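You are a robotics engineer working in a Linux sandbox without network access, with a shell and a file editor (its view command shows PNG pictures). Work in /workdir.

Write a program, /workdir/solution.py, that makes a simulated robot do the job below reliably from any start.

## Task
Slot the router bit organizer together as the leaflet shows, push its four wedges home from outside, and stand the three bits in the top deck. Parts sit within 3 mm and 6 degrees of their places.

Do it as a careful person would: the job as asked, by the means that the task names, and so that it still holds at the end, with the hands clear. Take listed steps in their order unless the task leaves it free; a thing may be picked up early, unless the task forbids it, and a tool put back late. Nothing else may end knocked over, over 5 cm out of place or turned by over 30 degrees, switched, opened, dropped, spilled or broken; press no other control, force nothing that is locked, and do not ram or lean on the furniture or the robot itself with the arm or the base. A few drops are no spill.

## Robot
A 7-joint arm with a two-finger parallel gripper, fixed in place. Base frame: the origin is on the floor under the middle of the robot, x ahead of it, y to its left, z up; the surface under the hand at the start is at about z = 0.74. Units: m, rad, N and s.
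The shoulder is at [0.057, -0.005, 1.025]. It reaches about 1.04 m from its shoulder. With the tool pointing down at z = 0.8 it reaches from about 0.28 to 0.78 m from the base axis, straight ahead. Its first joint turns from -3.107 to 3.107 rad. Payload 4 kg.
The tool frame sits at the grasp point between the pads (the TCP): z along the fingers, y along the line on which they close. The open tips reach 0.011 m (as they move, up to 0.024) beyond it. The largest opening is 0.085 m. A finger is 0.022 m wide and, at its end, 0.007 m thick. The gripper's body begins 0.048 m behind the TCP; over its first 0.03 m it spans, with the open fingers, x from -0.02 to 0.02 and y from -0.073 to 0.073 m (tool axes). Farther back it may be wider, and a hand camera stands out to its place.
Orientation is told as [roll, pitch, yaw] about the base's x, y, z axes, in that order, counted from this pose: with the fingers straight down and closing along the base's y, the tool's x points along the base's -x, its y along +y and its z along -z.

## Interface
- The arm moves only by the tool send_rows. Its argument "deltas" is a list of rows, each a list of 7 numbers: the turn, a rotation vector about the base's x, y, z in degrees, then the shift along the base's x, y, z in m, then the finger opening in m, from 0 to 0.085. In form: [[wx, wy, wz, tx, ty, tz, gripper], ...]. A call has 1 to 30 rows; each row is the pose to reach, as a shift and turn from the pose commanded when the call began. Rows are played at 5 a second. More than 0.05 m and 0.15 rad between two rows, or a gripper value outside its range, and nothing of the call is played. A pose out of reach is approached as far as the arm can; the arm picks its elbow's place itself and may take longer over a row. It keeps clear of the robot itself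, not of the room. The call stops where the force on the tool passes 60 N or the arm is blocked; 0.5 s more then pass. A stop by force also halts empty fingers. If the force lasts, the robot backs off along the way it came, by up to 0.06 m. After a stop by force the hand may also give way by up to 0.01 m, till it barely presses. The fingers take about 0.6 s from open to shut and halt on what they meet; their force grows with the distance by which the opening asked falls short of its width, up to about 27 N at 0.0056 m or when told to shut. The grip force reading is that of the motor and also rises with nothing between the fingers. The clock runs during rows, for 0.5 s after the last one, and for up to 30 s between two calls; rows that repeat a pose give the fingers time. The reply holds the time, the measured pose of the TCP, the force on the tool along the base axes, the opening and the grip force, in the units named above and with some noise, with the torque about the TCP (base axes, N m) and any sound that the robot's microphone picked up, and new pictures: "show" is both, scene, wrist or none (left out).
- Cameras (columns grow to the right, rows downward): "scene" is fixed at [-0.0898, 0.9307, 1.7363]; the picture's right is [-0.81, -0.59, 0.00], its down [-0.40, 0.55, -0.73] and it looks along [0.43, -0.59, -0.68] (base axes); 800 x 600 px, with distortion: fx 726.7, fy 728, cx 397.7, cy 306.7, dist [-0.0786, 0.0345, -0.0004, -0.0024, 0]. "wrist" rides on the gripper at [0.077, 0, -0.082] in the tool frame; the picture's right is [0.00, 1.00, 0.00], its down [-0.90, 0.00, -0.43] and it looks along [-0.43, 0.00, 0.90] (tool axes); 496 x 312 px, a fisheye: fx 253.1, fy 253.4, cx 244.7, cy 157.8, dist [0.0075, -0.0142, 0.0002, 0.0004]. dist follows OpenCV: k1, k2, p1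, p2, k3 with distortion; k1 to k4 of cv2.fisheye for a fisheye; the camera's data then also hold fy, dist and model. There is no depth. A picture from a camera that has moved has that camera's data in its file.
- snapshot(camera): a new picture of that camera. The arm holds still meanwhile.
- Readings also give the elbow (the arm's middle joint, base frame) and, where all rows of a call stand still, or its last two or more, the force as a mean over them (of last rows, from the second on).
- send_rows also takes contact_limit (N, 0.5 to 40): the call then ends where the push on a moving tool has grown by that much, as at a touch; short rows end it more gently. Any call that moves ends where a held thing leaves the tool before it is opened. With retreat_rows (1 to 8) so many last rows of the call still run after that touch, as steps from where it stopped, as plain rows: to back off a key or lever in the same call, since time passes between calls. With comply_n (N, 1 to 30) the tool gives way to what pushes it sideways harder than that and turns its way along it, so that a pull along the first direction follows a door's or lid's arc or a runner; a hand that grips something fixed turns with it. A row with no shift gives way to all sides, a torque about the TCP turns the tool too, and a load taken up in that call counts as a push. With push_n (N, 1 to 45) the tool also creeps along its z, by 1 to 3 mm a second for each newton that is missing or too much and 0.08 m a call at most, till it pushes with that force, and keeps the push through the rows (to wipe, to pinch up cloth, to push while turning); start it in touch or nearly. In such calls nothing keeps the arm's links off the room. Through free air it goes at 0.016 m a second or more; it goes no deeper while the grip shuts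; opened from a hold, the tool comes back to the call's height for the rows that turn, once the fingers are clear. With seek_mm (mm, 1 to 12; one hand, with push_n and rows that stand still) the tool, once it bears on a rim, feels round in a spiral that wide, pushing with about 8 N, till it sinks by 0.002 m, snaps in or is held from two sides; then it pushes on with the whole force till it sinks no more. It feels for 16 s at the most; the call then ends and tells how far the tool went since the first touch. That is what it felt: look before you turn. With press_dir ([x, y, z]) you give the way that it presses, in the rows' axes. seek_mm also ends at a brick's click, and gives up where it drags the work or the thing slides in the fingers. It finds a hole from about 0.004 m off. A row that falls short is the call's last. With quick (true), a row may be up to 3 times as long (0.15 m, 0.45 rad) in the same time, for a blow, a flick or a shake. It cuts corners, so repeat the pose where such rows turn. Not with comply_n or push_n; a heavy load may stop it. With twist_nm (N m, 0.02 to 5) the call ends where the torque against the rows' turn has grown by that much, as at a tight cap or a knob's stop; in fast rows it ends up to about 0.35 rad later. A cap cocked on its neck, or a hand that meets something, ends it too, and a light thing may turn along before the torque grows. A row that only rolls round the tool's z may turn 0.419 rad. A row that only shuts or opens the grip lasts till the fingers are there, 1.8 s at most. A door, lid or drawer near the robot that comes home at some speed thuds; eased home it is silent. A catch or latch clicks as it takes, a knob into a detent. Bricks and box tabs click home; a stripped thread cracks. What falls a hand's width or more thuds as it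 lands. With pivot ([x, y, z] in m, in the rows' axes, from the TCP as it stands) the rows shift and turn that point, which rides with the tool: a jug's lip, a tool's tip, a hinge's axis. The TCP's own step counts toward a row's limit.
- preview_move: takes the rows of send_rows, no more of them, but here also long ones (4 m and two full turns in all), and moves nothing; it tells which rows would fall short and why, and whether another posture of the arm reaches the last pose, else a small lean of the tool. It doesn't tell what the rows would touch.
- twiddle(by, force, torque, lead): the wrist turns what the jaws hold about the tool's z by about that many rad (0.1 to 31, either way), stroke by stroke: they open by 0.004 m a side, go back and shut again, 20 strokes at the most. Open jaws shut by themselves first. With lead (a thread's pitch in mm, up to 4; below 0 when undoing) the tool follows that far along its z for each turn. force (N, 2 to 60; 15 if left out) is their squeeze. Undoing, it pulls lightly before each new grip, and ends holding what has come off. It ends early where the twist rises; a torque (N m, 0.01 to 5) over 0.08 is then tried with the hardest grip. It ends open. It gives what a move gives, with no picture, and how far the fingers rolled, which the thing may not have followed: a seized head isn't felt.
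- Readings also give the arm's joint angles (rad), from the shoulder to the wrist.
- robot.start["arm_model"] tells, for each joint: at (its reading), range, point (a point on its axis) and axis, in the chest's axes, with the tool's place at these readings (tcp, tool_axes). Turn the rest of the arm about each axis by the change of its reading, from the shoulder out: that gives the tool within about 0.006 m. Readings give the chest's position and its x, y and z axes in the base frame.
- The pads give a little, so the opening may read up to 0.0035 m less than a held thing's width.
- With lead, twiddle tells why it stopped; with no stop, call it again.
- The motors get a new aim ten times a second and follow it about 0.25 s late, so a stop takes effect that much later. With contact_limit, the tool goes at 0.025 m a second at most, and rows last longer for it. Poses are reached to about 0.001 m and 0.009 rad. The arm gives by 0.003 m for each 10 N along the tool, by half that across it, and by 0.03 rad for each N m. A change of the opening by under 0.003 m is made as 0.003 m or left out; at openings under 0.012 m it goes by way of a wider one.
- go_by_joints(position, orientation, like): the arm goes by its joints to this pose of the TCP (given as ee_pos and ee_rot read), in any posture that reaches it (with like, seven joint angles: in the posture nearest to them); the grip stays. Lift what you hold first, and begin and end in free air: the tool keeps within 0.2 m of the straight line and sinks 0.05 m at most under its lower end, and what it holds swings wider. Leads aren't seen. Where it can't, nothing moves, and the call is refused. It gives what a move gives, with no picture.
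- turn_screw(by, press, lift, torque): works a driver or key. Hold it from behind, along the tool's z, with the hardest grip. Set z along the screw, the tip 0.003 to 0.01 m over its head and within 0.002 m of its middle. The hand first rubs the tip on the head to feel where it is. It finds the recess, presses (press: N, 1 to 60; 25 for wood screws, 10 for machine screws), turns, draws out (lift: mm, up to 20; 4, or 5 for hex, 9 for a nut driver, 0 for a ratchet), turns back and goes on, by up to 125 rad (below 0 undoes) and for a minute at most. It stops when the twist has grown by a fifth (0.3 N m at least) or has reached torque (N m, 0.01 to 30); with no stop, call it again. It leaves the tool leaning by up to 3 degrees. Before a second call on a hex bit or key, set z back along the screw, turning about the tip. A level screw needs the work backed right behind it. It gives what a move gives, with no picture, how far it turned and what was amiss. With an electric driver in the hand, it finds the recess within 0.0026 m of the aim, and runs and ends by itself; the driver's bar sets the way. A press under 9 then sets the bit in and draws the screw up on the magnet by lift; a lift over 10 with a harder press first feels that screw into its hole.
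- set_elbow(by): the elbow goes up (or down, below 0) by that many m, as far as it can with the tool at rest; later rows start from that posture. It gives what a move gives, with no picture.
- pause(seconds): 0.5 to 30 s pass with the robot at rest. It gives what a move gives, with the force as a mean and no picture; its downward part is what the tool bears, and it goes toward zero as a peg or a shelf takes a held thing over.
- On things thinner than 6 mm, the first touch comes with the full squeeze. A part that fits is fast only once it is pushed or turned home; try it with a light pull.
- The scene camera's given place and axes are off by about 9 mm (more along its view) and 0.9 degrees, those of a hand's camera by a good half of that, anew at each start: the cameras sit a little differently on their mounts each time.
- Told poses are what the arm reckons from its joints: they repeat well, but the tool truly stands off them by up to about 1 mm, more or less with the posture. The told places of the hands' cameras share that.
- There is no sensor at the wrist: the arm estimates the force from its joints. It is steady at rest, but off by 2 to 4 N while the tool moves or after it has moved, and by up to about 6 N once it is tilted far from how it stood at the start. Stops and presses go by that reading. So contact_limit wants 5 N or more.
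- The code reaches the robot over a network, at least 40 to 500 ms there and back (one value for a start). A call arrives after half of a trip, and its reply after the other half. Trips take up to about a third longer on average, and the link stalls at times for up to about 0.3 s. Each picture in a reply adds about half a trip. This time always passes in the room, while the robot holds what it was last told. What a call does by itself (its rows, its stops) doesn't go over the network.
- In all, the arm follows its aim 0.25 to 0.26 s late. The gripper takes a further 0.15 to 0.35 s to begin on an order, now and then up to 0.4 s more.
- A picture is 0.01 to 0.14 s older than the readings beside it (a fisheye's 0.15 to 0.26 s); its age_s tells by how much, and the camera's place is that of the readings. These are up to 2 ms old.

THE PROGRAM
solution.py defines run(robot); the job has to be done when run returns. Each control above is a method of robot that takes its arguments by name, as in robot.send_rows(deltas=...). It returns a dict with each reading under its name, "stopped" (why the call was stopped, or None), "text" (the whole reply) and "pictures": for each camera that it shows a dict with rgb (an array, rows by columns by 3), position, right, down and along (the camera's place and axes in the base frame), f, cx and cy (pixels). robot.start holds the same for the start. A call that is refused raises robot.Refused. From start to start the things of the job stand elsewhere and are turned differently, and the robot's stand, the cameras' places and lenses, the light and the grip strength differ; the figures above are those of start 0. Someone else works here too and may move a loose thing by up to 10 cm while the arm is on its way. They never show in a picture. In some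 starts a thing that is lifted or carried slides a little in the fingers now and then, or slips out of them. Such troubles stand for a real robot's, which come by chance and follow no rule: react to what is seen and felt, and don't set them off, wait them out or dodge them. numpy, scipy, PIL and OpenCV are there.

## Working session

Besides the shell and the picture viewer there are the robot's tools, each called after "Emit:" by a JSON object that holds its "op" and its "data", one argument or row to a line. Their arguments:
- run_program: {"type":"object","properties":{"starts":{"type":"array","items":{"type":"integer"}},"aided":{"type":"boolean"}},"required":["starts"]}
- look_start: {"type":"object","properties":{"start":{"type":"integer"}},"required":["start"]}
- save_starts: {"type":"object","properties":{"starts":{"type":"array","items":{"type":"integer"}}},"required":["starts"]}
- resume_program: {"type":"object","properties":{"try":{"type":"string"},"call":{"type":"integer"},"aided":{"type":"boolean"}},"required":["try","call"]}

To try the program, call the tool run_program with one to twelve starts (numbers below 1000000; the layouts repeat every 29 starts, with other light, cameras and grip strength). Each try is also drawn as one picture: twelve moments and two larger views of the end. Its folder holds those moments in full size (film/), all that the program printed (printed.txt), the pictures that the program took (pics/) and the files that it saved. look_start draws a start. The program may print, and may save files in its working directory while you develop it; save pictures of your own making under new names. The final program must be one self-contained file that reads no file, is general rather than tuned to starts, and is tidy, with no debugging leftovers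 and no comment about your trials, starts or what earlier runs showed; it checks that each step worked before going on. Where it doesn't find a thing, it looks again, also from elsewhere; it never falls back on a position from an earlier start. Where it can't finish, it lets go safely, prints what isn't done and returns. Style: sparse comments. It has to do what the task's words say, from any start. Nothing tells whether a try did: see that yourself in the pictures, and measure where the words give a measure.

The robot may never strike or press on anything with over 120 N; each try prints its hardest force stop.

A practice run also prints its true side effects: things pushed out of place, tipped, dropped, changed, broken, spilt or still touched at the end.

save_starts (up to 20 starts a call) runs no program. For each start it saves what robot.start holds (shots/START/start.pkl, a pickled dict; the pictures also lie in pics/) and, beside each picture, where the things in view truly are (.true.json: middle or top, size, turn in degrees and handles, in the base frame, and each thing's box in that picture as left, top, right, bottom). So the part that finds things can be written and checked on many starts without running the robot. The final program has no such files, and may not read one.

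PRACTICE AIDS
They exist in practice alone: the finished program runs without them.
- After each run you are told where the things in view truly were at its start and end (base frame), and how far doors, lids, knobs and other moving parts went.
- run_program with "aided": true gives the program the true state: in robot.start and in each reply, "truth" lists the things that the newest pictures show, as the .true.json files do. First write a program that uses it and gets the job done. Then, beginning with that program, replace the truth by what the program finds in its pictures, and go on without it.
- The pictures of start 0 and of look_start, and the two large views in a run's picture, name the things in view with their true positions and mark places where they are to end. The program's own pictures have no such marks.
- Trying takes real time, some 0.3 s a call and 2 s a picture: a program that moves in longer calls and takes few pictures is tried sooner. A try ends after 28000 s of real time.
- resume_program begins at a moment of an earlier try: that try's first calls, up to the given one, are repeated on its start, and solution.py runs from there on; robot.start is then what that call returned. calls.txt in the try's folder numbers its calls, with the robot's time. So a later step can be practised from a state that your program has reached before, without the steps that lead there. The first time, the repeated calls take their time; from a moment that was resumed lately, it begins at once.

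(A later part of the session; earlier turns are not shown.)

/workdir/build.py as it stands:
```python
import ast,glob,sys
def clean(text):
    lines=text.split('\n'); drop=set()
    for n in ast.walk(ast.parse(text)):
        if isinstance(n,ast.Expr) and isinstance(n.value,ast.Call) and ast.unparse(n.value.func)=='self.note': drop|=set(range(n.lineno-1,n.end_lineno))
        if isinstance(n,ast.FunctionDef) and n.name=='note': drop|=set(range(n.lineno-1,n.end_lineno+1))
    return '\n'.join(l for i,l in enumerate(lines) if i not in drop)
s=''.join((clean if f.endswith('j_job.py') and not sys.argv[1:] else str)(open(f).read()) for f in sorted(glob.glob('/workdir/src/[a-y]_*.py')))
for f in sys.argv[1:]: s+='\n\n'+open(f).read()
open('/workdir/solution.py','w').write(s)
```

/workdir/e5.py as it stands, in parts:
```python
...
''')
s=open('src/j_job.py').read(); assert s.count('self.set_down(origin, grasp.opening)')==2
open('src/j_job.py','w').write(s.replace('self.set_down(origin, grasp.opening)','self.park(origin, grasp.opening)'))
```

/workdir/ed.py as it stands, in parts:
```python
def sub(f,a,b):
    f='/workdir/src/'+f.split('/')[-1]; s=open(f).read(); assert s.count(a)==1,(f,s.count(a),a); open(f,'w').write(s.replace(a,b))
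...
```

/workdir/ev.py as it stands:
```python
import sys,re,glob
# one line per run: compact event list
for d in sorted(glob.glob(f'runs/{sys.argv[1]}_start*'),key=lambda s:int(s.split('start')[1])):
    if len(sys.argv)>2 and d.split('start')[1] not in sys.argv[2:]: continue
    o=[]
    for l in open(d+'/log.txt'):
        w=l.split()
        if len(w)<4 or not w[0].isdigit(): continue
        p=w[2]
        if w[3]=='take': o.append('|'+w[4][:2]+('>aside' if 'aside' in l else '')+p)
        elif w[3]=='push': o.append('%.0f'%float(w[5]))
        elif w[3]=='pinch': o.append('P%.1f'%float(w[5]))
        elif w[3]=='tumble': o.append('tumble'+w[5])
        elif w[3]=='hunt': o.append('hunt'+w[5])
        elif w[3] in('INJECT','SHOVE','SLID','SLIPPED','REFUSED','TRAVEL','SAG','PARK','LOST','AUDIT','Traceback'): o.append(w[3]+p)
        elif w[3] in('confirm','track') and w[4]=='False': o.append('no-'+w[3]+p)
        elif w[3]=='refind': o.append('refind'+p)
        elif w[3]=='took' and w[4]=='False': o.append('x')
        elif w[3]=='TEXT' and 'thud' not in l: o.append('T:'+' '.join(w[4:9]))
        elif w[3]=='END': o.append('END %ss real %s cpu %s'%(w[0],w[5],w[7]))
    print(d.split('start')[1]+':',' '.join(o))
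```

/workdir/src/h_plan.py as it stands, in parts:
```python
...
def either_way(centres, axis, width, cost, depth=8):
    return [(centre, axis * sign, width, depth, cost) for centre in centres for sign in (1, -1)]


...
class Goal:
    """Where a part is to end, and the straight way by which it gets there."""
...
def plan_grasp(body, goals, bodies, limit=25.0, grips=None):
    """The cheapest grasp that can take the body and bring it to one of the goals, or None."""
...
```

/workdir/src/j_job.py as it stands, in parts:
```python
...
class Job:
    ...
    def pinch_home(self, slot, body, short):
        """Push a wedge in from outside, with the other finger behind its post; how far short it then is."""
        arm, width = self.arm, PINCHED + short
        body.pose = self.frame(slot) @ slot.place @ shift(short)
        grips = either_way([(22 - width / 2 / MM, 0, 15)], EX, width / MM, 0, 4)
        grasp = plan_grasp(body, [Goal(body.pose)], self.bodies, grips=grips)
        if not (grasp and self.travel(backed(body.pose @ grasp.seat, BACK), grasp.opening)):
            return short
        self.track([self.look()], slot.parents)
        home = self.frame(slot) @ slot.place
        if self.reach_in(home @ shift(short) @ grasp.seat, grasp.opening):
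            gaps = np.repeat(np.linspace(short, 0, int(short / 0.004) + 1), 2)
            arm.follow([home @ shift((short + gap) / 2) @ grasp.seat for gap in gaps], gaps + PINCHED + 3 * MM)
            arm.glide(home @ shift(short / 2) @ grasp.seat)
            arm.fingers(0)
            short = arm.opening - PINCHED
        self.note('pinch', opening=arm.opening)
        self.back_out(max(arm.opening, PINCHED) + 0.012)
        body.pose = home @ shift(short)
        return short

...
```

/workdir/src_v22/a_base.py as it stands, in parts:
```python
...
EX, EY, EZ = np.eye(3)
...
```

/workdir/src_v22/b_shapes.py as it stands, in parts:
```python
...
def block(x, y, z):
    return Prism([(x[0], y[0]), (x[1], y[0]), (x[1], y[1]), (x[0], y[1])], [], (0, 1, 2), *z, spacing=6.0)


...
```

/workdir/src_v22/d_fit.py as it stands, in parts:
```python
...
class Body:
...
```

```bash
cd /workdir && cat runs/038_start133/log.txt | cut -c1-200 | grep -v "conf s\|trk s"
```

```text
0 c276 p0 FILL 0 ['top wedge of the left cheek']
557 c282 p3   track True [-0.29  0.19 -0.01  0.09 -0.05  0.06]
557 c282 p3   refind wedge True [821. 393. 751.] [ 0.01 -0.04  1.  ]
557 c282 p3 FILL 1 ['top wedge of the left cheek']
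557 c282 p3  take yellow bit [809. 365. 766.] cost 2.5 lean 24 open 37/31 seat [-5.4 -3.1 50.1] -> aside
569 c284 p4   confirm True [-0.96 -0.82 -0.15] z 740.6
571 c286 p5   confirm True [-0.25  0.01  0.08] z 740.7
578 c290 p6   confirm True [ 0.51 -0.08  0.27] z 741.0
580 c292 p7    gripped d [-0.27 -0.05  0.48 -0.01  0.29 -0.01] s 0.62 F 0
582 c293 p7  took True opening 18.9
586 c295 p8    inhand d [-0.01  0.    0.27  0.    0.29  0.  ] s [0.72 0.72] F 0
594 c299 p8 FILL 2 ['top wedge of the left cheek']
594 c299 p8  take wedge [821. 393. 751.] cost 8.0 lean 32 open 36/30 seat [13.  12.  34.7] -> aside
598 c301 p9   confirm True [-1.5  -0.58 -0.07  0.17 -0.34  0.86] z 740.0
600 c303 p10   confirm True [-0.02  0.02  0.24  0.18  0.79 -0.37] z 740.5
607 c307 p11   confirm True [0.08 0.45 0.03 2.19 0.41 0.78] z 740.7
609 c309 p12    gripped d [ 0.56  0.38 -1.11 -0.15  0.04  0.07] s 0.61 F 0
611 c310 p12  took True opening 17.9
623 c316 p13 FILL 3 ['top wedge of the left cheek']
623 c316 p13  take wedge [681. 216. 751.] cost 0.1 lean 0 open 30/24 seat [17.5  0.  27. ] -> top wedge of the left cheek
627 c318 p14   confirm True [ 0.22  0.18 -0.3   0.01 -0.26 -0.28] z 741.0
630 c320 p15   confirm True [-0.11 -0.21 -0.43  0.27  0.52  0.03] z 740.7
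636 c324 p16   confirm True [ 0.27 -0.06 -0.58  0.04  0.19 -0.  ] z 740.0
638 c326 p17    gripped d [-0.64  0.34  1.08  0.   -0.13 -0.09] s 0.59 F 0
640 c327 p17  took True opening 11.5
646 c329 p18   track True [0.54 0.5  0.3  0.01 0.03 0.02] [ 0.06  0.09  0.05 -0.02  0.02  0.08]
646 c329 p18    miss astray 19.31 short 39.11 F 0
648 c331 p19   track True [-0.23  0.02 -0.27 -0.04  0.13 -0.02] [ 0.06  0.    0.07 -0.03  0.02  0.04]
648 c331 p19    miss astray 0.62 short 30.53 F 0
652 c332 p19    push short 11.54 off [-11.54   0.25   0.94] rot [-0.12  0.02  0.12] F [-1.1  1.5 -0.1]
652 c333 p20   track True [-0.2  -0.12 -0.09 -0.01  0.09  0.  ] [ 0.07 -0.04  0.05 -0.02  0.09  0.01]
652 c333 p20    miss astray 1.06 short 11.63 F 0
655 c335 p20 FILL 4 ['top wedge of the left cheek']
655 c335 p20    adopt top wedge of the left cheek astray 1.06 short 11.63 F [ 1.  -1.2 -2.6]
655 c335 p20 FILL 5 ['top wedge of the left cheek']
655 c335 p20    adopt top wedge of the left cheek astray 0.0 short 11.63 F [ 1.  -1.2 -2.6]
655 c335 p20 FILL 6 ['top wedge of the left cheek']
655 c335 p20    adopt top wedge of the left cheek astray 0.0 short 11.63 F [ 1.  -1.2 -2.6]
655 c335 p20 FILL 7 ['top wedge of the left cheek']
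655 c335 p20    adopt top wedge of the left cheek astray 0.0 short 11.63 F [ 1.  -1.2 -2.6]
655 c335 p20 FILL 8 ['top wedge of the left cheek']
655 c335 p20    adopt top wedge of the left cheek astray 0.0 short 11.63 F [ 1.  -1.2 -2.6]
655 c335 p20 FILL 9 ['top wedge of the left cheek']
655 c335 p20    adopt top wedge of the left cheek astray 0.0 short 11.63 F [ 1.  -1.2 -2.6]
655 c335 p20 FILL 10 ['top wedge of the left cheek']
655 c335 p20    adopt top wedge of the left cheek astray 0.0 short 11.63 F [ 1.  -1.2 -2.6]
655 c335 p20 FILL 11 ['top wedge of the left cheek']
655 c335 p20    adopt top wedge of the left cheek astray 0.0 short 11.63 F [ 1.  -1.2 -2.6]
655 c335 p20 FILL 12 ['top wedge of the left cheek']
655 c335 p20    adopt top wedge of the left cheek astray 0.0 short 11.63 F [ 1.  -1.2 -2.6]
655 c335 p20 FILL 13 ['top wedge of the left cheek']
655 c335 p20    adopt top wedge of the left cheek astray 0.0 short 11.63 F [ 1.  -1.2 -2.6]
655 c335 p20 FILL 14 ['top wedge of the left cheek']
655 c335 p20    adopt top wedge of the left cheek astray 0.0 short 11.63 F [ 1.  -1.2 -2.6]
655 c335 p20 FILL 15 ['top wedge of the left cheek']
655 c335 p20    adopt top wedge of the left cheek astray 0.0 short 11.63 F [ 1.  -1.2 -2.6]
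655 c335 p20 FILL 16 ['top wedge of the left cheek']
655 c335 p20    adopt top wedge of the left cheek astray 0.0 short 11.63 F [ 1.  -1.2 -2.6]
655 c335 p20 FILL 17 ['top wedge of the left cheek']
655 c335 p20    adopt top wedge of the left cheek astray 0.0 short 11.63 F [ 1.  -1.2 -2.6]
655 c335 p20 FILL 18 ['top wedge of the left cheek']
655 c335 p20    adopt top wedge of the left cheek astray 0.0 short 11.63 F [ 1.  -1.2 -2.6]
655 c335 p20 FILL 19 ['top wedge of the left cheek']
655 c335 p20    adopt top wedge of the left cheek astray 0.0 short 11.63 F [ 1.  -1.2 -2.6]
655 c335 p20 FILL 20 ['top wedge of the left cheek']
655 c335 p20    adopt top wedge of the left cheek astray 0.0 short 11.63 F [ 1.  -1.2 -2.6]
655 c335 p20 FILL 21 ['top wedge of the left cheek']
655 c335 p20    adopt top wedge of the left cheek astray 0.0 short 11.63 F [ 1.  -1.2 -2.6]
655 c335 p20 FILL 22 ['top wedge of the left cheek']
655 c335 p20    adopt top wedge of the left cheek astray 0.0 short 11.63 F [ 1.  -1.2 -2.6]
655 c335 p20 FILL 23 ['top wedge of the left cheek']
655 c335 p20    adopt top wedge of the left cheek astray 0.0 short 11.63 F [ 1.  -1.2 -2.6]
655 c335 p20 FILL 24 ['top wedge of the left cheek']
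655 c335 p20    adopt top wedge of the left cheek astray 0.0 short 11.63 F [ 1.  -1.2 -2.6]
655 c335 p20 FILL 25 ['top wedge of the left cheek']
655 c335 p20    adopt top wedge of the left cheek astray 0.0 short 11.63 F [ 1.  -1.2 -2.6]
655 c335 p20 FILL 26 ['top wedge of the left cheek']
655 c335 p20    adopt top wedge of the left cheek astray 0.0 short 11.63 F [ 1.  -1.2 -2.6]
655 c335 p20 FILL 27 ['top wedge of the left cheek']
655 c335 p20    adopt top wedge of the left cheek astray 0.0 short 11.63 F [ 1.  -1.2 -2.6]
655 c335 p20 FILL 28 ['top wedge of the left cheek']
655 c335 p20    adopt top wedge of the left cheek astray 0.0 short 11.63 F [ 1.  -1.2 -2.6]
658 c336 p20 END real 182 cpu 18
```

```bash
cd /workdir && grep -n "def block" -A4 src/*.py && sed -n 1,60p src/d_fit.py && python - <<'E'
from ed import sub
sub('src/j_job.py',"""        grips = either_way([(22 - width / 2 / MM, 0, 15)], EX, width / MM, 0, 4)
        grasp = plan_grasp(body, [Goal(body.pose)], self.bodies, grips=grips)
""","""        span = Body('wedge and post', [block((22 - width / MM, 22), (-6, 6), (0, 20))], body.pose)
        grips = either_way([(22 - width / 2 / MM, 0, 15)], EX, width / MM, 0, 4)
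        grasp = plan_grasp(span, [Goal(body.pose)], self.bodies, grips=grips)
""")
E
cat > pz.py <<'E'
import glob,pickle,numpy as np,sys,base64,zlib
def load(d):
    g={}; exec(''.join(open(f).read() for f in sorted(glob.glob(d+'/[a-y]_*.py'))),g); return g
A,B=load('src_v22'),load('src')
n=bad=0
for f in sorted(glob.glob('runs/03[3-6]*/dev.pkl')):
    S=pickle.load(open(f,'rb'))['states']
    if not S: continue
    for k in range(5,9):
        s=next((s for s in S if all(s['slots'][i] is not None for i in range(5)) and s['slots'][k] is None and sum(x is not None for x in s['slots'])>=k),None)
        if s is None: continue
        for short in (0.002,0.012):
            res=[]
            for G in (A,B):
                MM=1e-3; slots=[x for st in G['leaflet_steps']() for x in st]
                bodies=[G['part']('floor',np.array(s['floor']))]+[G['part'](sl.kind,np.array(T)) for sl,T in zip(slots,s['slots']) if T is not None]+[G['part'](a,np.array(T)) for a,T in s['scenery']]
                body=G['part']('wedge',np.array(s['floor'])@slots[k].place@G['shift'](short)); bodies.append(body); width=.03+short
                grips=G['either_way']([(22-width/2/MM,0,15)],G['EX'],width/MM,0,4)
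                span=G['Body']('x',[G['block']((22-width/MM,22),(-6,6),(0,20))],body.pose)
                g=G['plan_grasp'](body if G is A else span,[G['Goal'](body.pose)],bodies,grips=grips); res.append(g)
            n+=1
            a,b=res
            if (a is None)!=(b is None) or a and (np.abs(a.seat-b.seat).max()>1e-6 or a.opening!=b.opening): bad+=1; print(f,k,short,a and (a.seat[:3,3].round(4),round(a.cost,2)),b and (b.seat[:3,3].round(4),round(b.cost,2)))
print(n,bad)
E
python pz.py | tail -15
```

```text
src/b_shapes.py:86:def block(x, y, z):
src/b_shapes.py-87-    return Prism([(x[0], y[0]), (x[1], y[0]), (x[1], y[1]), (x[0], y[1])], [], (0, 1, 2), *z, spacing=6.0)
src/b_shapes.py-88-
src/b_shapes.py-89-
src/b_shapes.py-90-class Turned:


# ---------------------------------------------------------------- fitting shapes to edges

# The ratings from which a find is believed, and from which it is worth a try when there's no better one.
SURE, FAINT = 0.42, 0.28


class Body:
    def __init__(self, kind, solids, T=None, least=SURE):
        self.kind, self.solids, self.least = kind, solids, least
        self.pose = np.eye(4) if T is None else T
        corners = np.vstack([s.corners for s in solids])
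        self.low, self.high = corners.min(0), corners.max(0)
        self.views, self.missed, self.doubts, self.steady = [], [], 0, False

    @property
    def middle(self):
        return apply(self.pose, (self.low + self.high) / 2)

    @property
    def radius(self):
        return np.linalg.norm(self.high - self.low) / 2

    @property
    def cloud(self):
        return apply(self.pose, np.vstack([s.cloud for s in self.solids]))

    @property
    def settled(self):
        return self.cloud[:, 2].min() < TABLE + 5 * MM and np.abs(self.pose[2, :3]).max() > 0.995

    def at(self, T):
        return Body(self.kind, self.solids, T)

    def hides(self, points, eye):
        sight = unit(points - eye)
        near = np.linalg.norm(np.cross(sight, self.middle - eye), axis=1) < self.radius
        hit = np.zeros(len(points), bool)
        if near.any():
            back = inverse(self.pose)
            local, eye = apply(back, points[near]), apply(back, eye)
            hit[near] = np.any([s.hides(local, eye) for s in self.solids], 0)
        return hit


def moved(A, B, body):
    """How far the body's farthest corner lies between two of its poses."""
    corners = np.array([body.low, body.high])[CORNERS, [0, 1, 2]]
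    if body.kind in BITS:
        corners = corners * EZ
    return np.linalg.norm(apply(A, corners) - apply(B, corners), axis=1).max()


def group(bodies):
    """One rigid body in the frame of the first."""
    back = inverse(bodies[0].pose)
    return Body(bodies[0].kind, [Placed(s, back @ b.pose) for b in bodies for s in b.solids], bodies[0].pose)


90 0
```

```bash
cd /workdir && python build.py hook.py && cat ev2.sh
```

```text
python ev.py "$@" | sed -E 's/\|(ch|ra|de|re|ye|bl)p[0-9]+ -?[0-3] //g; s/\|wep[0-9]+ 1[1-4] P29\.[3-9] //g; s/INJECTp[0-9]+ SLIPPEDp/INJ/g'
```

Emit:
{"op": "run_program", "data": {
  "starts": [142,143,144,145,146,147,148,149,150,151,152,153]
}}

```text
start 142: the program ran to its end; ended at 665 s after 364 calls; force stops 0; side effects: none; picture: runs/039_start142/film.png
truly, at the start (base frame, m): organizer floor middle [0.35, 0.491, 0.748], turned -45.0 degrees; stepped cheek middle [0.174, 0.662, 0.798], turned -45.0 degrees; stepped cheek middle [0.132, 0.705, 0.798], turned -45.0 degrees; notched rail middle [0.153, 0.456, 0.758], turned 127.0 degrees; drilled deck middle [0.503, 0.105, 0.746], turned 128.0 degrees; locking wedge middle [0.473, 0.533, 0.751], turned -152.0 degrees; locking wedge middle [0.541, 0.41, 0.75], turned 114.0 degrees; drilled deck middle [0.591, 0.249, 0.746], turned 48.0 degrees; locking wedge middle [0.261, 0.368, 0.75], turned 56.0 degrees; locking wedge middle [0.747, 0.252, 0.75], turned 99.0 degrees; red router bit middle [0.3, 0.332, 0.762], turned 162.0 degrees; yellow router bit middle [0.584, 0.348, 0.765], turned -170.0 degrees; blue router bit middle [0.707, 0.194, 0.766], turned 131.0 degrees
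truly, at the end (base frame, m): organizer floor middle [0.349, 0.491, 0.748], turned -45.0 degrees; stepped cheek middle [0.294, 0.541, 0.798], turned -44.0 degrees; stepped cheek middle [0.4, 0.435, 0.798], turned -44.0 degrees; notched rail middle [0.313, 0.454, 0.772], turned 135.0 degrees; drilled deck middle [0.371, 0.513, 0.83], turned 135.0 degrees; locking wedge middle [0.316, 0.567, 0.846], turned 136.0 degrees; locking wedge middle [0.275, 0.525, 0.812], turned 136.0 degrees; drilled deck middle [0.33, 0.471, 0.796], turned 135.0 degrees; locking wedge middle [0.385, 0.416, 0.812], turned -44.0 degrees; locking wedge middle [0.425, 0.458, 0.846], turned -44.0 degrees; red router bit middle [0.341, 0.542, 0.83], turned 162.0 degrees; yellow router bit middle [0.371, 0.513, 0.833], turned -139.0 degrees; blue router bit middle [0.4, 0.483, 0.834], turned 177.0 degrees; leaflet middle [0.479, 0.764, 0.873], turned -55.0 degrees
The organizer is built and the bits stand in it.

start 143: the program ran to its end; ended at 759 s after 376 calls; force stops 0; side effects: none; picture: runs/039_start143/film.png
truly, at the start (base frame, m): organizer floor middle [0.492, 0.199, 0.748], turned -71.0 degrees; stepped cheek middle [0.492, 0.395, 0.798], turned -90.0 degrees; stepped cheek middle [0.492, 0.455, 0.798], turned -90.0 degrees; notched rail middle [0.514, 0.58, 0.758], turned -156.0 degrees; drilled deck middle [0.341, -0.151, 0.746], turned -87.0 degrees; locking wedge middle [0.329, 0.156, 0.75], turned -59.0 degrees; locking wedge middle [0.461, 0.028, 0.752], turned -23.0 degrees; drilled deck middle [0.474, -0.143, 0.746], turned -117.0 degrees; locking wedge middle [0.537, 0.023, 0.752], turned -46.0 degrees; locking wedge middle [0.66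, 0.11, 0.75], turned 97.0 degrees; red router bit middle [0.628, 0.228, 0.762], turned 73.0 degrees; yellow router bit middle [0.705, -0.126, 0.765], turned -9.0 degrees; blue router bit middle [0.751, -0.109, 0.766], turned 11.0 degrees; leaflet middle [0.814, 0.23, 0.873], turned -95.0 degrees
truly, at the end (base frame, m): organizer floor middle [0.491, 0.198, 0.748], turned -71.0 degrees; stepped cheek middle [0.464, 0.268, 0.798], turned -71.0 degrees; stepped cheek middle [0.513, 0.126, 0.798], turned -71.0 degrees; notched rail middle [0.442, 0.181, 0.772], turned 109.0 degrees; drilled deck middle [0.521, 0.209, 0.83], turned -71.0 degrees; locking wedge middle [0.496, 0.282, 0.846], turned 109.0 degrees; locking wedge middle [0.547, 0.136, 0.846], turned -70.0 degrees; drilled deck middle [0.465, 0.19, 0.796], turned -71.0 degrees; locking wedge middle [0.491, 0.116, 0.812], turned -71.0 degrees; locking wedge middle [0.44, 0.262, 0.812], turned 109.0 degrees; red router bit middle [0.508, 0.248, 0.83], turned 77.0 degrees; yellow router bit middle [0.521, 0.208, 0.833], turned 26.0 degrees; blue router bit middle [0.535, 0.169, 0.834], turned 45.0 degrees; leaflet middle [0.814, 0.23, 0.873], turned -95.0 degrees
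The organizer is built and the bits stand in it.

start 144: the program ran to its end; ended at 762 s after 398 calls; force stops 0; side effects: none; picture: runs/039_start144/film.png
truly, at the start (base frame, m): organizer floor middle [0.437, -0.003, 0.748], turned -89.0 degrees; stepped cheek middle [0.492, 0.245, 0.798], turned -90.0 degrees; stepped cheek middle [0.492, 0.305, 0.798], turned -90.0 degrees; notched rail middle [0.537, 0.404, 0.758], turned -160.0 degrees; drilled deck middle [0.367, -0.353, 0.746], turned -85.0 degrees; locking wedge middle [0.563, 0.074, 0.752], turned 38.0 degrees; locking wedge middle [0.753, -0.316, 0.75], turned 123.0 degrees; drilled deck middle [0.488, -0.276, 0.746], turned -85.0 degrees; locking wedge middle [0.577, 0.147, 0.752], turned 160.0 degrees; locking wedge middle [0.557, -0.471, 0.75], turned 55.0 degrees; red router bit middle [0.738, -0.201, 0.762], turned -154.0 degrees; yellow router bit middle [0.551, -0.364, 0.765], turned 123.0 degrees; blue router bit middle [0.637, -0.01, 0.766], turned -173.0 degrees; leaflet middle [0.811, 0.118, 0.873], turned -82.0 degrees
truly, at the end (base frame, m): organizer floor middle [0.436, -0.004, 0.748], turned -89.0 degrees; stepped cheek middle [0.431, 0.071, 0.798], turned -89.0 degrees; stepped cheek middle [0.434, -0.079, 0.798], turned -89.0 degrees; notched rail middle [0.384, -0.005, 0.772], turned 91.0 degrees; drilled deck middle [0.467, -0.003, 0.83], turned -89.0 degrees; locking wedge middle [0.466, 0.074, 0.846], turned 91.0 degrees; locking wedge middle [0.469, -0.08, 0.846], turned -89.0 degrees; drilled deck middle [0.408, -0.004, 0.796], turned -89.0 degrees; locking wedge middle [0.407, 0.073, 0.812], turned 91.0 degrees; locking wedge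 middle [0.41, -0.082, 0.812], turned -89.0 degrees; red router bit middle [0.467, 0.038, 0.83], turned -132.0 degrees; yellow router bit middle [0.468, -0.003, 0.833], turned 135.0 degrees; blue router bit middle [0.469, -0.045, 0.834], turned -172.0 degrees; leaflet middle [0.811, 0.118, 0.873], turned -82.0 degrees
The organizer is built and the bits stand in it.

start 145: the program ran to its end; ended at 718 s after 335 calls; force stops 0; side effects: none; picture: runs/039_start145/film.png
truly, at the start (base frame, m): organizer floor middle [0.528, 0.263, 0.748], turned 9.0 degrees; stepped cheek middle [0.541, 0.395, 0.798], turned -90.0 degrees; stepped cheek middle [0.541, 0.455, 0.798], turned -90.0 degrees; notched rail middle [0.5, 0.547, 0.758], turned -32.0 degrees; drilled deck middle [0.41, -0.22, 0.746], turned -90.0 degrees; locking wedge middle [0.653, 0.003, 0.751], turned -178.0 degrees; locking wedge middle [0.586, -0.276, 0.75], turned 43.0 degrees; drilled deck middle [0.49, -0.161, 0.746], turned -81.0 degrees; locking wedge middle [0.678, 0.124, 0.75], turned -113.0 degrees; locking wedge middle [0.575, -0.138, 0.75], turned 117.0 degrees; red router bit middle [0.668, -0.323, 0.762], turned 22.0 degrees; yellow router bit middle [0.813, -0.158, 0.765], turned 155.0 degrees; blue router bit middle [0.423, -0.024, 0.766], turned -157.0 degrees
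truly, at the end (base frame, m): organizer floor middle [0.527, 0.263, 0.748], turned 9.0 degrees; stepped cheek middle [0.454, 0.249, 0.798], turned 8.0 degrees; stepped cheek middle [0.602, 0.27, 0.798], turned 8.0 degrees; notched rail middle [0.535, 0.211, 0.772], turned -172.0 degrees; drilled deck middle [0.523, 0.294, 0.83], turned 8.0 degrees; locking wedge middle [0.447, 0.282, 0.846], turned -172.0 degrees; locking wedge middle [0.608, 0.246, 0.812], turned 8.0 degrees; drilled deck middle [0.531, 0.235, 0.796], turned 8.0 degrees; locking wedge middle [0.599, 0.305, 0.846], turned 8.0 degrees; locking wedge middle [0.455, 0.224, 0.812], turned -172.0 degrees; red router bit middle [0.481, 0.288, 0.83], turned 90.0 degrees; yellow router bit middle [0.523, 0.293, 0.833], turned -152.0 degrees; blue router bit middle [0.564, 0.3, 0.834], turned -119.0 degrees; leaflet middle [0.831, 0.168, 0.873], turned -86.0 degrees
The organizer is built and the bits stand in it.

start 146: the program ran to its end; ended at 635 s after 351 calls; force stops 0; side effects: none; picture: runs/039_start146/film.png
truly, at the start (base frame, m): organizer floor middle [0.328, 0.417, 0.748], turned -46.0 degrees; stepped cheek middle [0.174, 0.591, 0.798], turned -45.0 degrees; stepped cheek middle [0.132, 0.634, 0.798], turned -45.0 degrees; notched rail middle [0.01, 0.719, 0.758], turned -14.0 degrees; drilled deck middle [0.447, 0.107, 0.746], turned -33.0 degrees; locking wedge middle [0.451, 0.474, 0.751], turned 153.0 degrees; locking wedge middle [0.568, 0.23, 0.75], turned -52.0 degrees; drilled deck middle [0.559, 0.147, 0.746], turned -45.0 degrees; locking wedge middle [0.537, 0.351, 0.75], turned 44.0 degrees; locking wedge middle [0.418, 0.298, 0.752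], turned 160.0 degrees; red router bit middle [0.632, 0.233, 0.762], turned 59.0 degrees; yellow router bit middle [0.515, 0.296, 0.765], turned -56.0 degrees; blue router bit middle [0.69, 0.135, 0.766], turned 35.0 degrees
truly, at the end (base frame, m): organizer floor middle [0.328, 0.417, 0.748], turned -46.0 degrees; stepped cheek middle [0.273, 0.469, 0.798], turned -46.0 degrees; stepped cheek middle [0.378, 0.361, 0.798], turned -46.0 degrees; notched rail middle [0.29, 0.381, 0.772], turned -46.0 degrees; drilled deck middle [0.351, 0.439, 0.83], turned -46.0 degrees; locking wedge middle [0.254, 0.453, 0.812], turned 134.0 degrees; locking wedge middle [0.404, 0.383, 0.846], turned -47.0 degrees; drilled deck middle [0.308, 0.398, 0.796], turned -46.0 degrees; locking wedge middle [0.361, 0.341, 0.812], turned -46.0 degrees; locking wedge middle [0.297, 0.494, 0.846], turned 134.0 degrees; red router bit middle [0.322, 0.468, 0.83], turned 104.0 degrees; yellow router bit middle [0.351, 0.439, 0.833], turned -27.0 degrees; blue router bit middle [0.379, 0.408, 0.834], turned 79.0 degrees; leaflet middle [0.626, 0.54, 0.873], turned -38.0 degrees
The organizer is built and the bits stand in it.

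start 147: the program ran to its end; ended at 822 s after 442 calls; force stops 0; side effects: none; picture: runs/039_start147/film.png
truly, at the start (base frame, m): organizer floor middle [0.46, 0.159, 0.748], turned -94.0 degrees; stepped cheek middle [0.491, 0.345, 0.798], turned -90.0 degrees; stepped cheek middle [0.491, 0.405, 0.798], turned -90.0 degrees; notched rail middle [0.418, 0.517, 0.758], turned 52.0 degrees; drilled deck middle [0.321, -0.304, 0.746], turned -82.0 degrees; locking wedge middle [0.592, -0.02, 0.752], turned 87.0 degrees; locking wedge middle [0.416, -0.056, 0.752], turned 132.0 degrees; drilled deck middle [0.437, -0.247, 0.746], turned -84.0 degrees; locking wedge middle [0.542, -0.005, 0.752], turned 97.0 degrees; locking wedge middle [0.377, 0.004, 0.751], turned 178.0 degrees; red router bit middle [0.554, -0.317, 0.762], turned 12.0 degrees; yellow router bit middle [0.5, -0.054, 0.767], turned -1.0 degrees; blue router bit middle [0.376, -0.108, 0.766], turned -27.0 degrees; leaflet middle [0.744, 0.226, 0.873], turned -93.0 degrees
truly, at the end (base frame, m): organizer floor middle [0.46, 0.159, 0.748], turned -93.0 degrees; stepped cheek middle [0.461, 0.234, 0.798], turned -93.0 degrees; stepped cheek middle [0.452, 0.084, 0.798], turned -93.0 degrees; notched rail middle [0.408, 0.162, 0.772], turned 87.0 degrees; drilled deck middle [0.492, 0.157, 0.83], turned -93.0 degrees; locking wedge middle [0.437, 0.238, 0.812], turned 86.0 degrees; locking wedge middle [0.496, 0.234, 0.846], turned 87.0 degrees; drilled deck middle [0.433, 0.161, 0.796], turned -93.0 degrees; locking wedge middle [0.428, 0.083, 0.812], turned -93.0 degrees; locking wedge middle [0.487, 0.08, 0.846], turned -93.0 degrees; red router bit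 middle [0.495, 0.198, 0.83], turned 68.0 degrees; yellow router bit middle [0.492, 0.158, 0.833], turned 26.0 degrees; blue router bit middle [0.489, 0.115, 0.834], turned 15.0 degrees; leaflet middle [0.745, 0.226, 0.873], turned -93.0 degrees
The organizer is built and the bits stand in it.

start 148: the program ran to its end; ended at 676 s after 358 calls; force stops 0; side effects: none; picture: runs/039_start148/film.png
truly, at the start (base frame, m): organizer floor middle [0.506, 0.112, 0.748], turned -166.0 degrees; stepped cheek middle [0.441, 0.295, 0.798], turned -90.0 degrees; stepped cheek middle [0.441, 0.355, 0.798], turned -90.0 degrees; notched rail middle [0.471, 0.509, 0.758], turned 148.0 degrees; drilled deck middle [0.311, -0.181, 0.746], turned 98.0 degrees; locking wedge middle [0.482, -0.162, 0.75], turned -32.0 degrees; locking wedge middle [0.635, -0.276, 0.75], turned 23.0 degrees; drilled deck middle [0.39, -0.25, 0.746], turned -91.0 degrees; locking wedge middle [0.463, -0.101, 0.752], turned 65.0 degrees; locking wedge middle [0.465, -0.336, 0.75], turned -49.0 degrees; red router bit middle [0.416, -0.081, 0.764], turned 27.0 degrees; yellow router bit middle [0.611, -0.02, 0.765], turned -75.0 degrees; blue router bit middle [0.654, -0.316, 0.766], turned -100.0 degrees; leaflet middle [0.786, 0.02, 0.873], turned -96.0 degrees
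truly, at the end (base frame, m): organizer floor middle [0.506, 0.114, 0.748], turned -167.0 degrees; stepped cheek middle [0.578, 0.134, 0.798], turned -167.0 degrees; stepped cheek middle [0.432, 0.1, 0.798], turned -167.0 degrees; notched rail middle [0.494, 0.165, 0.772], turned -167.0 degrees; drilled deck middle [0.514, 0.083, 0.83], turned -167.0 degrees; locking wedge middle [0.59, 0.102, 0.846], turned 11.0 degrees; locking wedge middle [0.438, 0.065, 0.846], turned -167.0 degrees; drilled deck middle [0.5, 0.141, 0.796], turned 13.0 degrees; locking wedge middle [0.424, 0.123, 0.812], turned -167.0 degrees; locking wedge middle [0.576, 0.159, 0.812], turned 13.0 degrees; red router bit middle [0.555, 0.093, 0.83], turned 56.0 degrees; yellow router bit middle [0.515, 0.083, 0.833], turned -62.0 degrees; blue router bit middle [0.473, 0.074, 0.834], turned -57.0 degrees; leaflet middle [0.786, 0.02, 0.873], turned -96.0 degrees
The organizer is built and the bits stand in it.

start 149: the program ran to its end; ended at 659 s after 375 calls; force stops 0; side effects: none; picture: runs/039_start149/film.png
truly, at the start (base frame, m): organizer floor middle [0.252, 0.462, 0.748], turned -96.0 degrees; stepped cheek middle [0.139, 0.627, 0.798], turned -45.0 degrees; stepped cheek middle [0.097, 0.669, 0.798], turned -45.0 degrees; notched rail middle [0.005, 0.767, 0.758], turned -28.0 degrees; drilled deck middle [0.419, 0.129, 0.746], turned -49.0 degrees; locking wedge middle [0.277, 0.237, 0.75], turned -44.0 degrees; locking wedge middle [0.41, 0.28, 0.75], turned -81.0 degrees; drilled deck middle [0.507, 0.16, 0.746], turned -47.0 degrees; locking wedge middle [0.468, 0.394, 0.752], turned 23.0 degrees; locking wedge middle [0.492, 0.323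, 0.75], turned 162.0 degrees; red router bit middle [0.614, 0.244, 0.762], turned 63.0 degrees; yellow router bit middle [0.608, 0.452, 0.765], turned 176.0 degrees; blue router bit middle [0.317, 0.279, 0.766], turned 173.0 degrees
truly, at the end (base frame, m): organizer floor middle [0.251, 0.462, 0.748], turned -96.0 degrees; stepped cheek middle [0.24, 0.388, 0.798], turned -96.0 degrees; stepped cheek middle [0.256, 0.537, 0.798], turned -96.0 degrees; notched rail middle [0.2, 0.468, 0.772], turned 84.0 degrees; drilled deck middle [0.283, 0.459, 0.83], turned -96.0 degrees; locking wedge middle [0.29, 0.536, 0.846], turned 84.0 degrees; locking wedge middle [0.275, 0.382, 0.846], turned -96.0 degrees; drilled deck middle [0.224, 0.465, 0.796], turned 84.0 degrees; locking wedge middle [0.232, 0.542, 0.812], turned 84.0 degrees; locking wedge middle [0.215, 0.388, 0.812], turned -96.0 degrees; red router bit middle [0.288, 0.5, 0.83], turned 105.0 degrees; yellow router bit middle [0.283, 0.459, 0.833], turned -161.0 degrees; blue router bit middle [0.278, 0.418, 0.834], turned -178.0 degrees; leaflet middle [0.426, 0.733, 0.873], turned -45.0 degrees
The organizer is built and the bits stand in it.

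start 150: the program ran to its end; ended at 756 s after 386 calls; force stops 0; side effects: none; picture: runs/039_start150/film.png
truly, at the start (base frame, m): organizer floor middle [0.501, 0.042, 0.748], turned -101.0 degrees; stepped cheek middle [0.441, 0.345, 0.798], turned -90.0 degrees; stepped cheek middle [0.441, 0.405, 0.798], turned -90.0 degrees; notched rail middle [0.51, 0.491, 0.758], turned -177.0 degrees; drilled deck middle [0.312, -0.108, 0.746], turned -82.0 degrees; locking wedge middle [0.517, -0.326, 0.75], turned -104.0 degrees; locking wedge middle [0.521, -0.138, 0.75], turned 69.0 degrees; drilled deck middle [0.39, -0.2, 0.746], turned -91.0 degrees; locking wedge middle [0.589, -0.362, 0.75], turned 0.0 degrees; locking wedge middle [0.29, -0.272, 0.75], turned 130.0 degrees; red router bit middle [0.646, -0.33, 0.762], turned -133.0 degrees; yellow router bit middle [0.47, -0.151, 0.765], turned 72.0 degrees; blue router bit middle [0.458, -0.275, 0.766], turned 142.0 degrees; leaflet middle [0.751, 0.033, 0.873], turned -95.0 degrees
truly, at the end (base frame, m): organizer floor middle [0.499, 0.043, 0.748], turned -101.0 degrees; stepped cheek middle [0.51, 0.118, 0.798], turned -101.0 degrees; stepped cheek middle [0.481, -0.029, 0.798], turned -101.0 degrees; notched rail middle [0.448, 0.054, 0.772], turned 79.0 degrees; drilled deck middle [0.53, 0.037, 0.83], turned -101.0 degrees; locking wedge middle [0.515, -0.039, 0.846], turned -101.0 degrees; locking wedge middle [0.487, 0.125, 0.812], turned 79.0 degrees; drilled deck middle [0.472, 0.049, 0.796], turned -101.0 degrees; locking wedge middle [0.456, -0.027, 0.812], turned -101.0 degrees; locking wedge middle [0.545, 0.113, 0.846], turned 79.0 degrees; red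 router bit middle [0.537, 0.078, 0.83], turned 94.0 degrees; yellow router bit middle [0.53, 0.037, 0.833], turned 90.0 degrees; blue router bit middle [0.522, -0.004, 0.834], turned 176.0 degrees; leaflet middle [0.751, 0.033, 0.873], turned -95.0 degrees
The organizer is built and the bits stand in it.

start 151: the program ran to its end; ended at 602 s after 339 calls; force stops 0; side effects: none; picture: runs/039_start151/film.png
truly, at the start (base frame, m): organizer floor middle [0.289, 0.418, 0.748], turned 173.0 degrees; stepped cheek middle [0.174, 0.521, 0.798], turned -45.0 degrees; stepped cheek middle [0.132, 0.563, 0.798], turned -45.0 degrees; notched rail middle [0.061, 0.681, 0.758], turned -103.0 degrees; drilled deck middle [0.382, 0.096, 0.746], turned -50.0 degrees; locking wedge middle [0.399, 0.23, 0.752], turned 6.0 degrees; locking wedge middle [0.425, 0.287, 0.752], turned -13.0 degrees; drilled deck middle [0.682, 0.015, 0.746], turned -25.0 degrees; locking wedge middle [0.727, 0.286, 0.75], turned 131.0 degrees; locking wedge middle [0.467, 0.18, 0.75], turned 86.0 degrees; red router bit middle [0.762, 0.345, 0.762], turned 144.0 degrees; yellow router bit middle [0.556, 0.253, 0.765], turned 73.0 degrees; blue router bit middle [0.578, 0.339, 0.766], turned -130.0 degrees; leaflet middle [0.459, 0.625, 0.873], turned -40.0 degrees
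truly, at the end (base frame, m): organizer floor middle [0.288, 0.418, 0.748], turned 173.0 degrees; stepped cheek middle [0.213, 0.423, 0.798], turned -7.0 degrees; stepped cheek middle [0.362, 0.406, 0.798], turned -7.0 degrees; notched rail middle [0.282, 0.366, 0.772], turned -7.0 degrees; drilled deck middle [0.292, 0.449, 0.83], turned -7.0 degrees; locking wedge middle [0.369, 0.44, 0.846], turned -6.0 degrees; locking wedge middle [0.362, 0.382, 0.812], turned -7.0 degrees; drilled deck middle [0.285, 0.391, 0.796], turned -7.0 degrees; locking wedge middle [0.214, 0.458, 0.846], turned 172.0 degrees; locking wedge middle [0.207, 0.399, 0.812], turned 174.0 degrees; red router bit middle [0.251, 0.454, 0.83], turned 137.0 degrees; yellow router bit middle [0.293, 0.45, 0.833], turned 112.0 degrees; blue router bit middle [0.334, 0.444, 0.834], turned -97.0 degrees; leaflet middle [0.459, 0.625, 0.873], turned -40.0 degrees
The organizer is built and the bits stand in it.

start 152: the program ran to its end; ended at 1152 s after 556 calls; force stops 0; side effects: none; picture: runs/039_start152/film.png
truly, at the start (base frame, m): organizer floor middle [0.271, 0.497, 0.748], turned -135.0 degrees; stepped cheek middle [0.174, 0.591, 0.798], turned -45.0 degrees; stepped cheek middle [0.132, 0.634, 0.798], turned -45.0 degrees; notched rail middle [0.05, 0.687, 0.758], turned -96.0 degrees; drilled deck middle [0.521, 0.094, 0.746], turned 144.0 degrees; locking wedge middle [0.445, 0.42, 0.752], turned -45.0 degrees; locking wedge middle [0.78, 0.26, 0.75], turned -75.0 degrees; drilled deck middle [0.612, 0.183, 0.746], turned -65.0 degrees; locking wedge middle [0.412, 0.245, 0.751], turned 38.0 degrees; locking wedge middle [0.55, 0.465, 0.75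], turned -26.0 degrees; red router bit middle [0.391, 0.374, 0.764], turned 30.0 degrees; yellow router bit middle [0.422, 0.34, 0.767], turned -134.0 degrees; blue router bit middle [0.304, 0.352, 0.768], turned 153.0 degrees; leaflet middle [0.633, 0.598, 0.873], turned -38.0 degrees
truly, at the end (base frame, m): organizer floor middle [0.274, 0.497, 0.748], turned -136.0 degrees; stepped cheek middle [0.222, 0.442, 0.798], turned 44.0 degrees; stepped cheek middle [0.33, 0.547, 0.798], turned 44.0 degrees; notched rail middle [0.31, 0.46, 0.772], turned -136.0 degrees; drilled deck middle [0.293, 0.477, 0.796], turned -136.0 degrees; locking wedge middle [0.307, 0.574, 0.846], turned 44.0 degrees; locking wedge middle [0.196, 0.466, 0.846], turned -133.0 degrees; drilled deck middle [0.252, 0.52, 0.83], turned 44.0 degrees; locking wedge middle [0.349, 0.532, 0.812], turned 44.0 degrees; locking wedge middle [0.237, 0.423, 0.812], turned -136.0 degrees; red router bit middle [0.222, 0.492, 0.83], turned 177.0 degrees; yellow router bit middle [0.258, 0.515, 0.844], turned -125.0 degrees; blue router bit middle [0.282, 0.549, 0.834], turned 166.0 degrees
The organizer is built and the bits stand in it.

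start 153: the program ran to its end; ended at 678 s after 341 calls; force stops 0; side effects: none; picture: runs/039_start153/film.png
truly, at the start (base frame, m): organizer floor middle [0.31, 0.457, 0.748], turned 46.0 degrees; stepped cheek middle [0.139, 0.627, 0.798], turned -45.0 degrees; stepped cheek middle [0.097, 0.669, 0.798], turned -45.0 degrees; notched rail middle [0.157, 0.53, 0.759], turned -145.0 degrees; drilled deck middle [0.339, 0.184, 0.746], turned 136.0 degrees; locking wedge middle [0.421, 0.391, 0.752], turned -145.0 degrees; locking wedge middle [0.456, 0.353, 0.751], turned -33.0 degrees; drilled deck middle [0.538, 0.156, 0.746], turned 54.0 degrees; locking wedge middle [0.417, 0.321, 0.751], turned -81.0 degrees; locking wedge middle [0.651, 0.163, 0.75], turned 66.0 degrees; red router bit middle [0.787, 0.256, 0.762], turned -84.0 degrees; yellow router bit middle [0.494, 0.278, 0.765], turned 70.0 degrees; blue router bit middle [0.537, 0.318, 0.766], turned -33.0 degrees; leaflet middle [0.52, 0.665, 0.873], turned -62.0 degrees
truly, at the end (base frame, m): organizer floor middle [0.311, 0.457, 0.748], turned 46.0 degrees; stepped cheek middle [0.262, 0.4, 0.798], turned 46.0 degrees; stepped cheek middle [0.366, 0.509, 0.798], turned 46.0 degrees; notched rail middle [0.349, 0.421, 0.772], turned -134.0 degrees; drilled deck middle [0.289, 0.479, 0.83], turned -134.0 degrees; locking wedge middle [0.278, 0.381, 0.812], turned -133.0 degrees; locking wedge middle [0.385, 0.494, 0.812], turned 47.0 degrees; drilled deck middle [0.332, 0.437, 0.796], turned 46.0 degrees; locking wedge middle [0.236, 0.422, 0.846], turned -134.0 degrees; locking wedge middle [0.342, 0.535, 0.846], turned 46.0 degrees; red router bit middle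 [0.26, 0.449, 0.83], turned -52.0 degrees; yellow router bit middle [0.289, 0.479, 0.833], turned 109.0 degrees; blue router bit middle [0.318, 0.509, 0.834], turned -1.0 degrees; leaflet middle [0.52, 0.665, 0.873], turned -62.0 degrees
The organizer is built and the bits stand in it.
```

```bash
cd /workdir && sh ev2.sh 039; grep -n "yellow\|AUDIT\|SLIP" runs/039_start152/log.txt | cut -c1-170 | head -60
```

```text
142: |rap27 SLIDp33 -3 |we>asidep79 AUDITp119 END 664s real 1182 cpu 99
143: |wep62 no-confirmp64 no-confirmp64 refindp67 x AUDITp118 END 759s real 1235 cpu 92
144: |rap27 SLIDp33 -3 SLIDp35 |dep46 29 0 |yep87 SLIPPEDp91 refindp94 |ye>asidep94 AUDITp126 END 762s real 1262 cpu 90
145: SLIDp34 AUDITp113 END 717s real 1183 cpu 82
146: |dep45 x |dep47 no-confirmp48 hunt0.79 refindp51 x AUDITp119 END 635s real 1131 cpu 102
147: |chp18 SLIPPEDp22 hunt0.53 refindp25 |ch>asidep25 x |ch>asidep26 |ch>asidep31 |dep54 SLIPPEDp58 hunt0.72 refindp61 |wep95 SAGp100 12 P29.5 AUDITp138 END 822s real 1307 cpu 111
148: |wep54 SAGp59 12 P29.7 |rep104 4 2 AUDITp113 END 676s real 1211 cpu 90
149: |chp9 SLIDp14 0 |ra>asidep26 SLIDp38 |rep90 SLIPPEDp94 refindp97 AUDITp124 END 659s real 1172 cpu 95
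150: SLIDp34 |rep95 no-confirmp96 refindp99 x |re>asidep108 |re>asidep113 AUDITp127 END 756s real 1252 cpu 101
151: SLIDp34 |dep36 SLIDp41 -0 |dep45 SLIDp50 0 |blp86 SLIDp91 -1 AUDITp113 END 602s real 1129 cpu 93
152: |dep36 SLIDp41 1 |wep62 x |we>asidep71 |wep76 SLIPPEDp80 refindp83 |we>asidep83 |we>asidep88 |wep93 17 P29.6 |we>asidep101 x |we>asidep102 x |wep103 x |yep112 SLIPPEDp116 refindp119 |yep119 SLIDp125 -1 SLIDp127 |yep129 x |rep139 no-confirmp142 no-confirmp142 x |rep142 no-confirmp143 refindp146 x |re>asidep146 |re>asidep151 no-confirmp152 refindp155 x |re>asidep155 x |re>asidep156 AUDITp170 END 1152s real 1692 cpu 143
153: |chp9 SLIDp14 1 |rap27 SLIDp33 -3 |dep37 SLIDp42 1 |wep79 SAGp84 12 P29.6 AUDITp114 END 678s real 1206 cpu 95
3:50 c24 p9 survey [ 1.93  5.05 -1.21 -0.27  0.19  0.25] ['floor', 'cheek', 'cheek', 'deck', 'deck', 'rail', 'red bit', 'yellow bit', 'blue bit', 'wedge', 'wedge', 'wedge
233:492 c241 p80    SLIPPED F [-0.7 -0.4 -0.1]
329:769 c368 p112 FILL 26 ['red bit', 'yellow bit', 'blue bit']
330:769 c368 p112  take yellow bit [421. 341. 768.] cost 0.2 lean 1 open 37/31 seat [ 0.   0.  54.9] -> yellow bit
340:790 c380 p116    SLIPPED F [-0.1 -2.  -0.2]
344:811 c391 p119   refind yellow bit True [327. 447. 758.] [0.04 0.03 1.  ]
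345:811 c391 p119 FILL 27 ['red bit', 'yellow bit', 'blue bit']
346:811 c391 p119  take yellow bit [327. 447. 758.] cost 0.2 lean 3 open 37/31 seat [ 0.   0.  54.9] -> yellow bit
376:861 c418 p129 FILL 28 ['red bit', 'yellow bit', 'blue bit']
377:861 c418 p129  take yellow bit [248. 520. 836.] cost 0.3 lean 7 open 37/31 seat [ 0.   0.  54.9] -> yellow bit
381:865 c420 p130 FILL 29 ['red bit', 'yellow bit', 'blue bit']
382:865 c420 p130    adopt yellow bit astray 4.73 short 2.52 F 0
501:1130 c546 p170 AUDIT
511:1148 c555 p173 FILL 40 ['red bit', 'yellow bit', 'blue bit']
513:1148 c555 p173 FILL 41 ['yellow bit', 'blue bit']
514:1148 c555 p173    adopt yellow bit astray 4.75 short 0.61 F 0
```

```bash
cd /workdir && sed -n '346,384p;501,516p' runs/039_start152/log.txt | cut -c1-190; python rv.py 039_start152 "[123,124,125,126,127,128,129,170,171,172]" 4 0.9
```

```text
811 c391 p119  take yellow bit [327. 447. 758.] cost 0.2 lean 3 open 37/31 seat [ 0.   0.  54.9] -> yellow bit
825 c394 p119   jump [ 1.    0.59 -0.04  1.12  0.04  1.38  1.31]
827 c396 p120    conf s [0.53 0.64 0.71 0.  ] F 0
827 c396 p120   confirm True [-0.47  2.78  0.25] z 733.1
829 c398 p121    conf s [0.6  0.73 0.75 0.  ] F 0
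829 c398 p121   confirm True [-0.07 -0.78 -0.8 ] z 732.2
836 c402 p122    conf s [0.48 0.65 0.67 0.  ] F 0
836 c402 p122   confirm True [ 0.19 -0.3  -1.36] z 730.9
839 c404 p123    gripped d [ 0.03 -0.29  0.35  0.04 -0.01  0.  ] s 0.43 F 0
841 c405 p123  took True opening 18.8
844 c407 p124    inhand d [-0.11  0.    5.84  0.   -0.03  0.  ] s [0.37 0.37] F 0
846 c409 p125    inhand d [-0.09  0.    5.43  0.   -0.04  0.  ] s [0.32 0.45] F 0
846 c409 p125    SLID F 0
846 c409 p125    trk s [0.8 0.8 2. ] F 0
846 c409 p125   track True [-0.3   0.13  0.2   0.1  -0.01  0.01] [-0.04 -0.06 -0.02 -0.   -0.    0.07]
846 c409 p125    miss astray 0.37 short 66.32 F 0
849 c411 p126    inhand d [ 0.01  0.   -0.37  0.    0.03  0.  ] s [0.46 0.46] F 0
849 c411 p126    trk s [0.79 0.79 2.  ] F 0
849 c411 p126   track True [ 0.26  0.24  0.27  0.06 -0.03 -0.01] [-0.01 -0.08  0.02 -0.03 -0.01  0.09]
849 c411 p126    miss astray 0.56 short 31.48 F 0
854 c412 p126    push short -0.72 off [ 0.36  0.18 -0.72] rot [-0.2  -0.22 -0.11] F [ 0.  -1.1  4.5]
854 c413 p127    inhand d [-0.16  0.    3.61  0.   -0.04  0.  ] s [0.48 0.65] F 0
854 c413 p127    SLID F 0
854 c413 p127    trk s [0.76 0.76 2.  ] F 0
854 c413 p127   track True [ 0.18  0.06 -0.04  0.05 -0.    0.03] [-0.03 -0.11 -0.   -0.03 -0.02  0.09]
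854 c413 p127    miss astray 0.37 short -4.28 F 0
861 c418 p129    trk s [0.82 0.82 2.  ] F 0
861 c418 p129   track True [-0.49 -0.14 -0.01 -0.17  0.02 -0.02] [-0.06 -0.11  0.01 -0.01 -0.02  0.1 ]
861 c418 p129    conf s [0.5  0.61 0.8  0.  ] F 0
861 c418 p129   confirm True [-5.32 -1.77  3.46] z 810.7
861 c418 p129 FILL 28 ['red bit', 'yellow bit', 'blue bit']
861 c418 p129  take yellow bit [248. 520. 836.] cost 0.3 lean 7 open 37/31 seat [ 0.   0.  54.9] -> yellow bit
865 c420 p130    conf s [0.54 0.71 0.7  0.  ] F 0
865 c420 p130   confirm True [ 1.48  4.54 -0.84] z 810.0
865 c420 p130  took False opening 85.2
865 c420 p130 FILL 29 ['red bit', 'yellow bit', 'blue bit']
865 c420 p130    adopt yellow bit astray 4.73 short 2.52 F 0
865 c420 p130 FILL 30 ['red bit', 'blue bit']
865 c420 p130  take blue bit [303. 352. 768.] cost 0.2 lean 0 open 34/28 seat [ 0.  0. 55.] -> blue bit
1130 c546 p170 AUDIT
1147 c553 p172   jump [ 1.38  0.62  0.01  1.11  0.26  1.47 -1.81]
1148 c555 p173    trk s [0.76 0.76 2.  ] F 0
1148 c555 p173   track True [ 0.45  0.19 -0.16  0.06  0.01  0.03]
1148 c555 p173    conf s [0.77 0.89 0.8  0.  ] F 0
1148 c555 p173   confirm True [-0.13  0.82  0.39] z 807.8
1148 c555 p173    conf s [0.39 0.43 0.8  0.  ] F 0
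1148 c555 p173   confirm True [-4.12  2.46  0.87] z 808.1
1148 c555 p173    conf s [0.78 0.83 0.8  0.  ] F 0
1148 c555 p173   confirm True [-0.11 -0.2  -0.29] z 807.0
1148 c555 p173 FILL 40 ['red bit', 'yellow bit', 'blue bit']
1148 c555 p173    adopt red bit astray 0.87 short 0.19 F 0
1148 c555 p173 FILL 41 ['yellow bit', 'blue bit']
1148 c555 p173    adopt yellow bit astray 4.75 short 0.61 F 0
1148 c555 p173 FILL 42 ['blue bit']
1148 c555 p173    adopt blue bit astray 0.41 short -0.55 F 0
```

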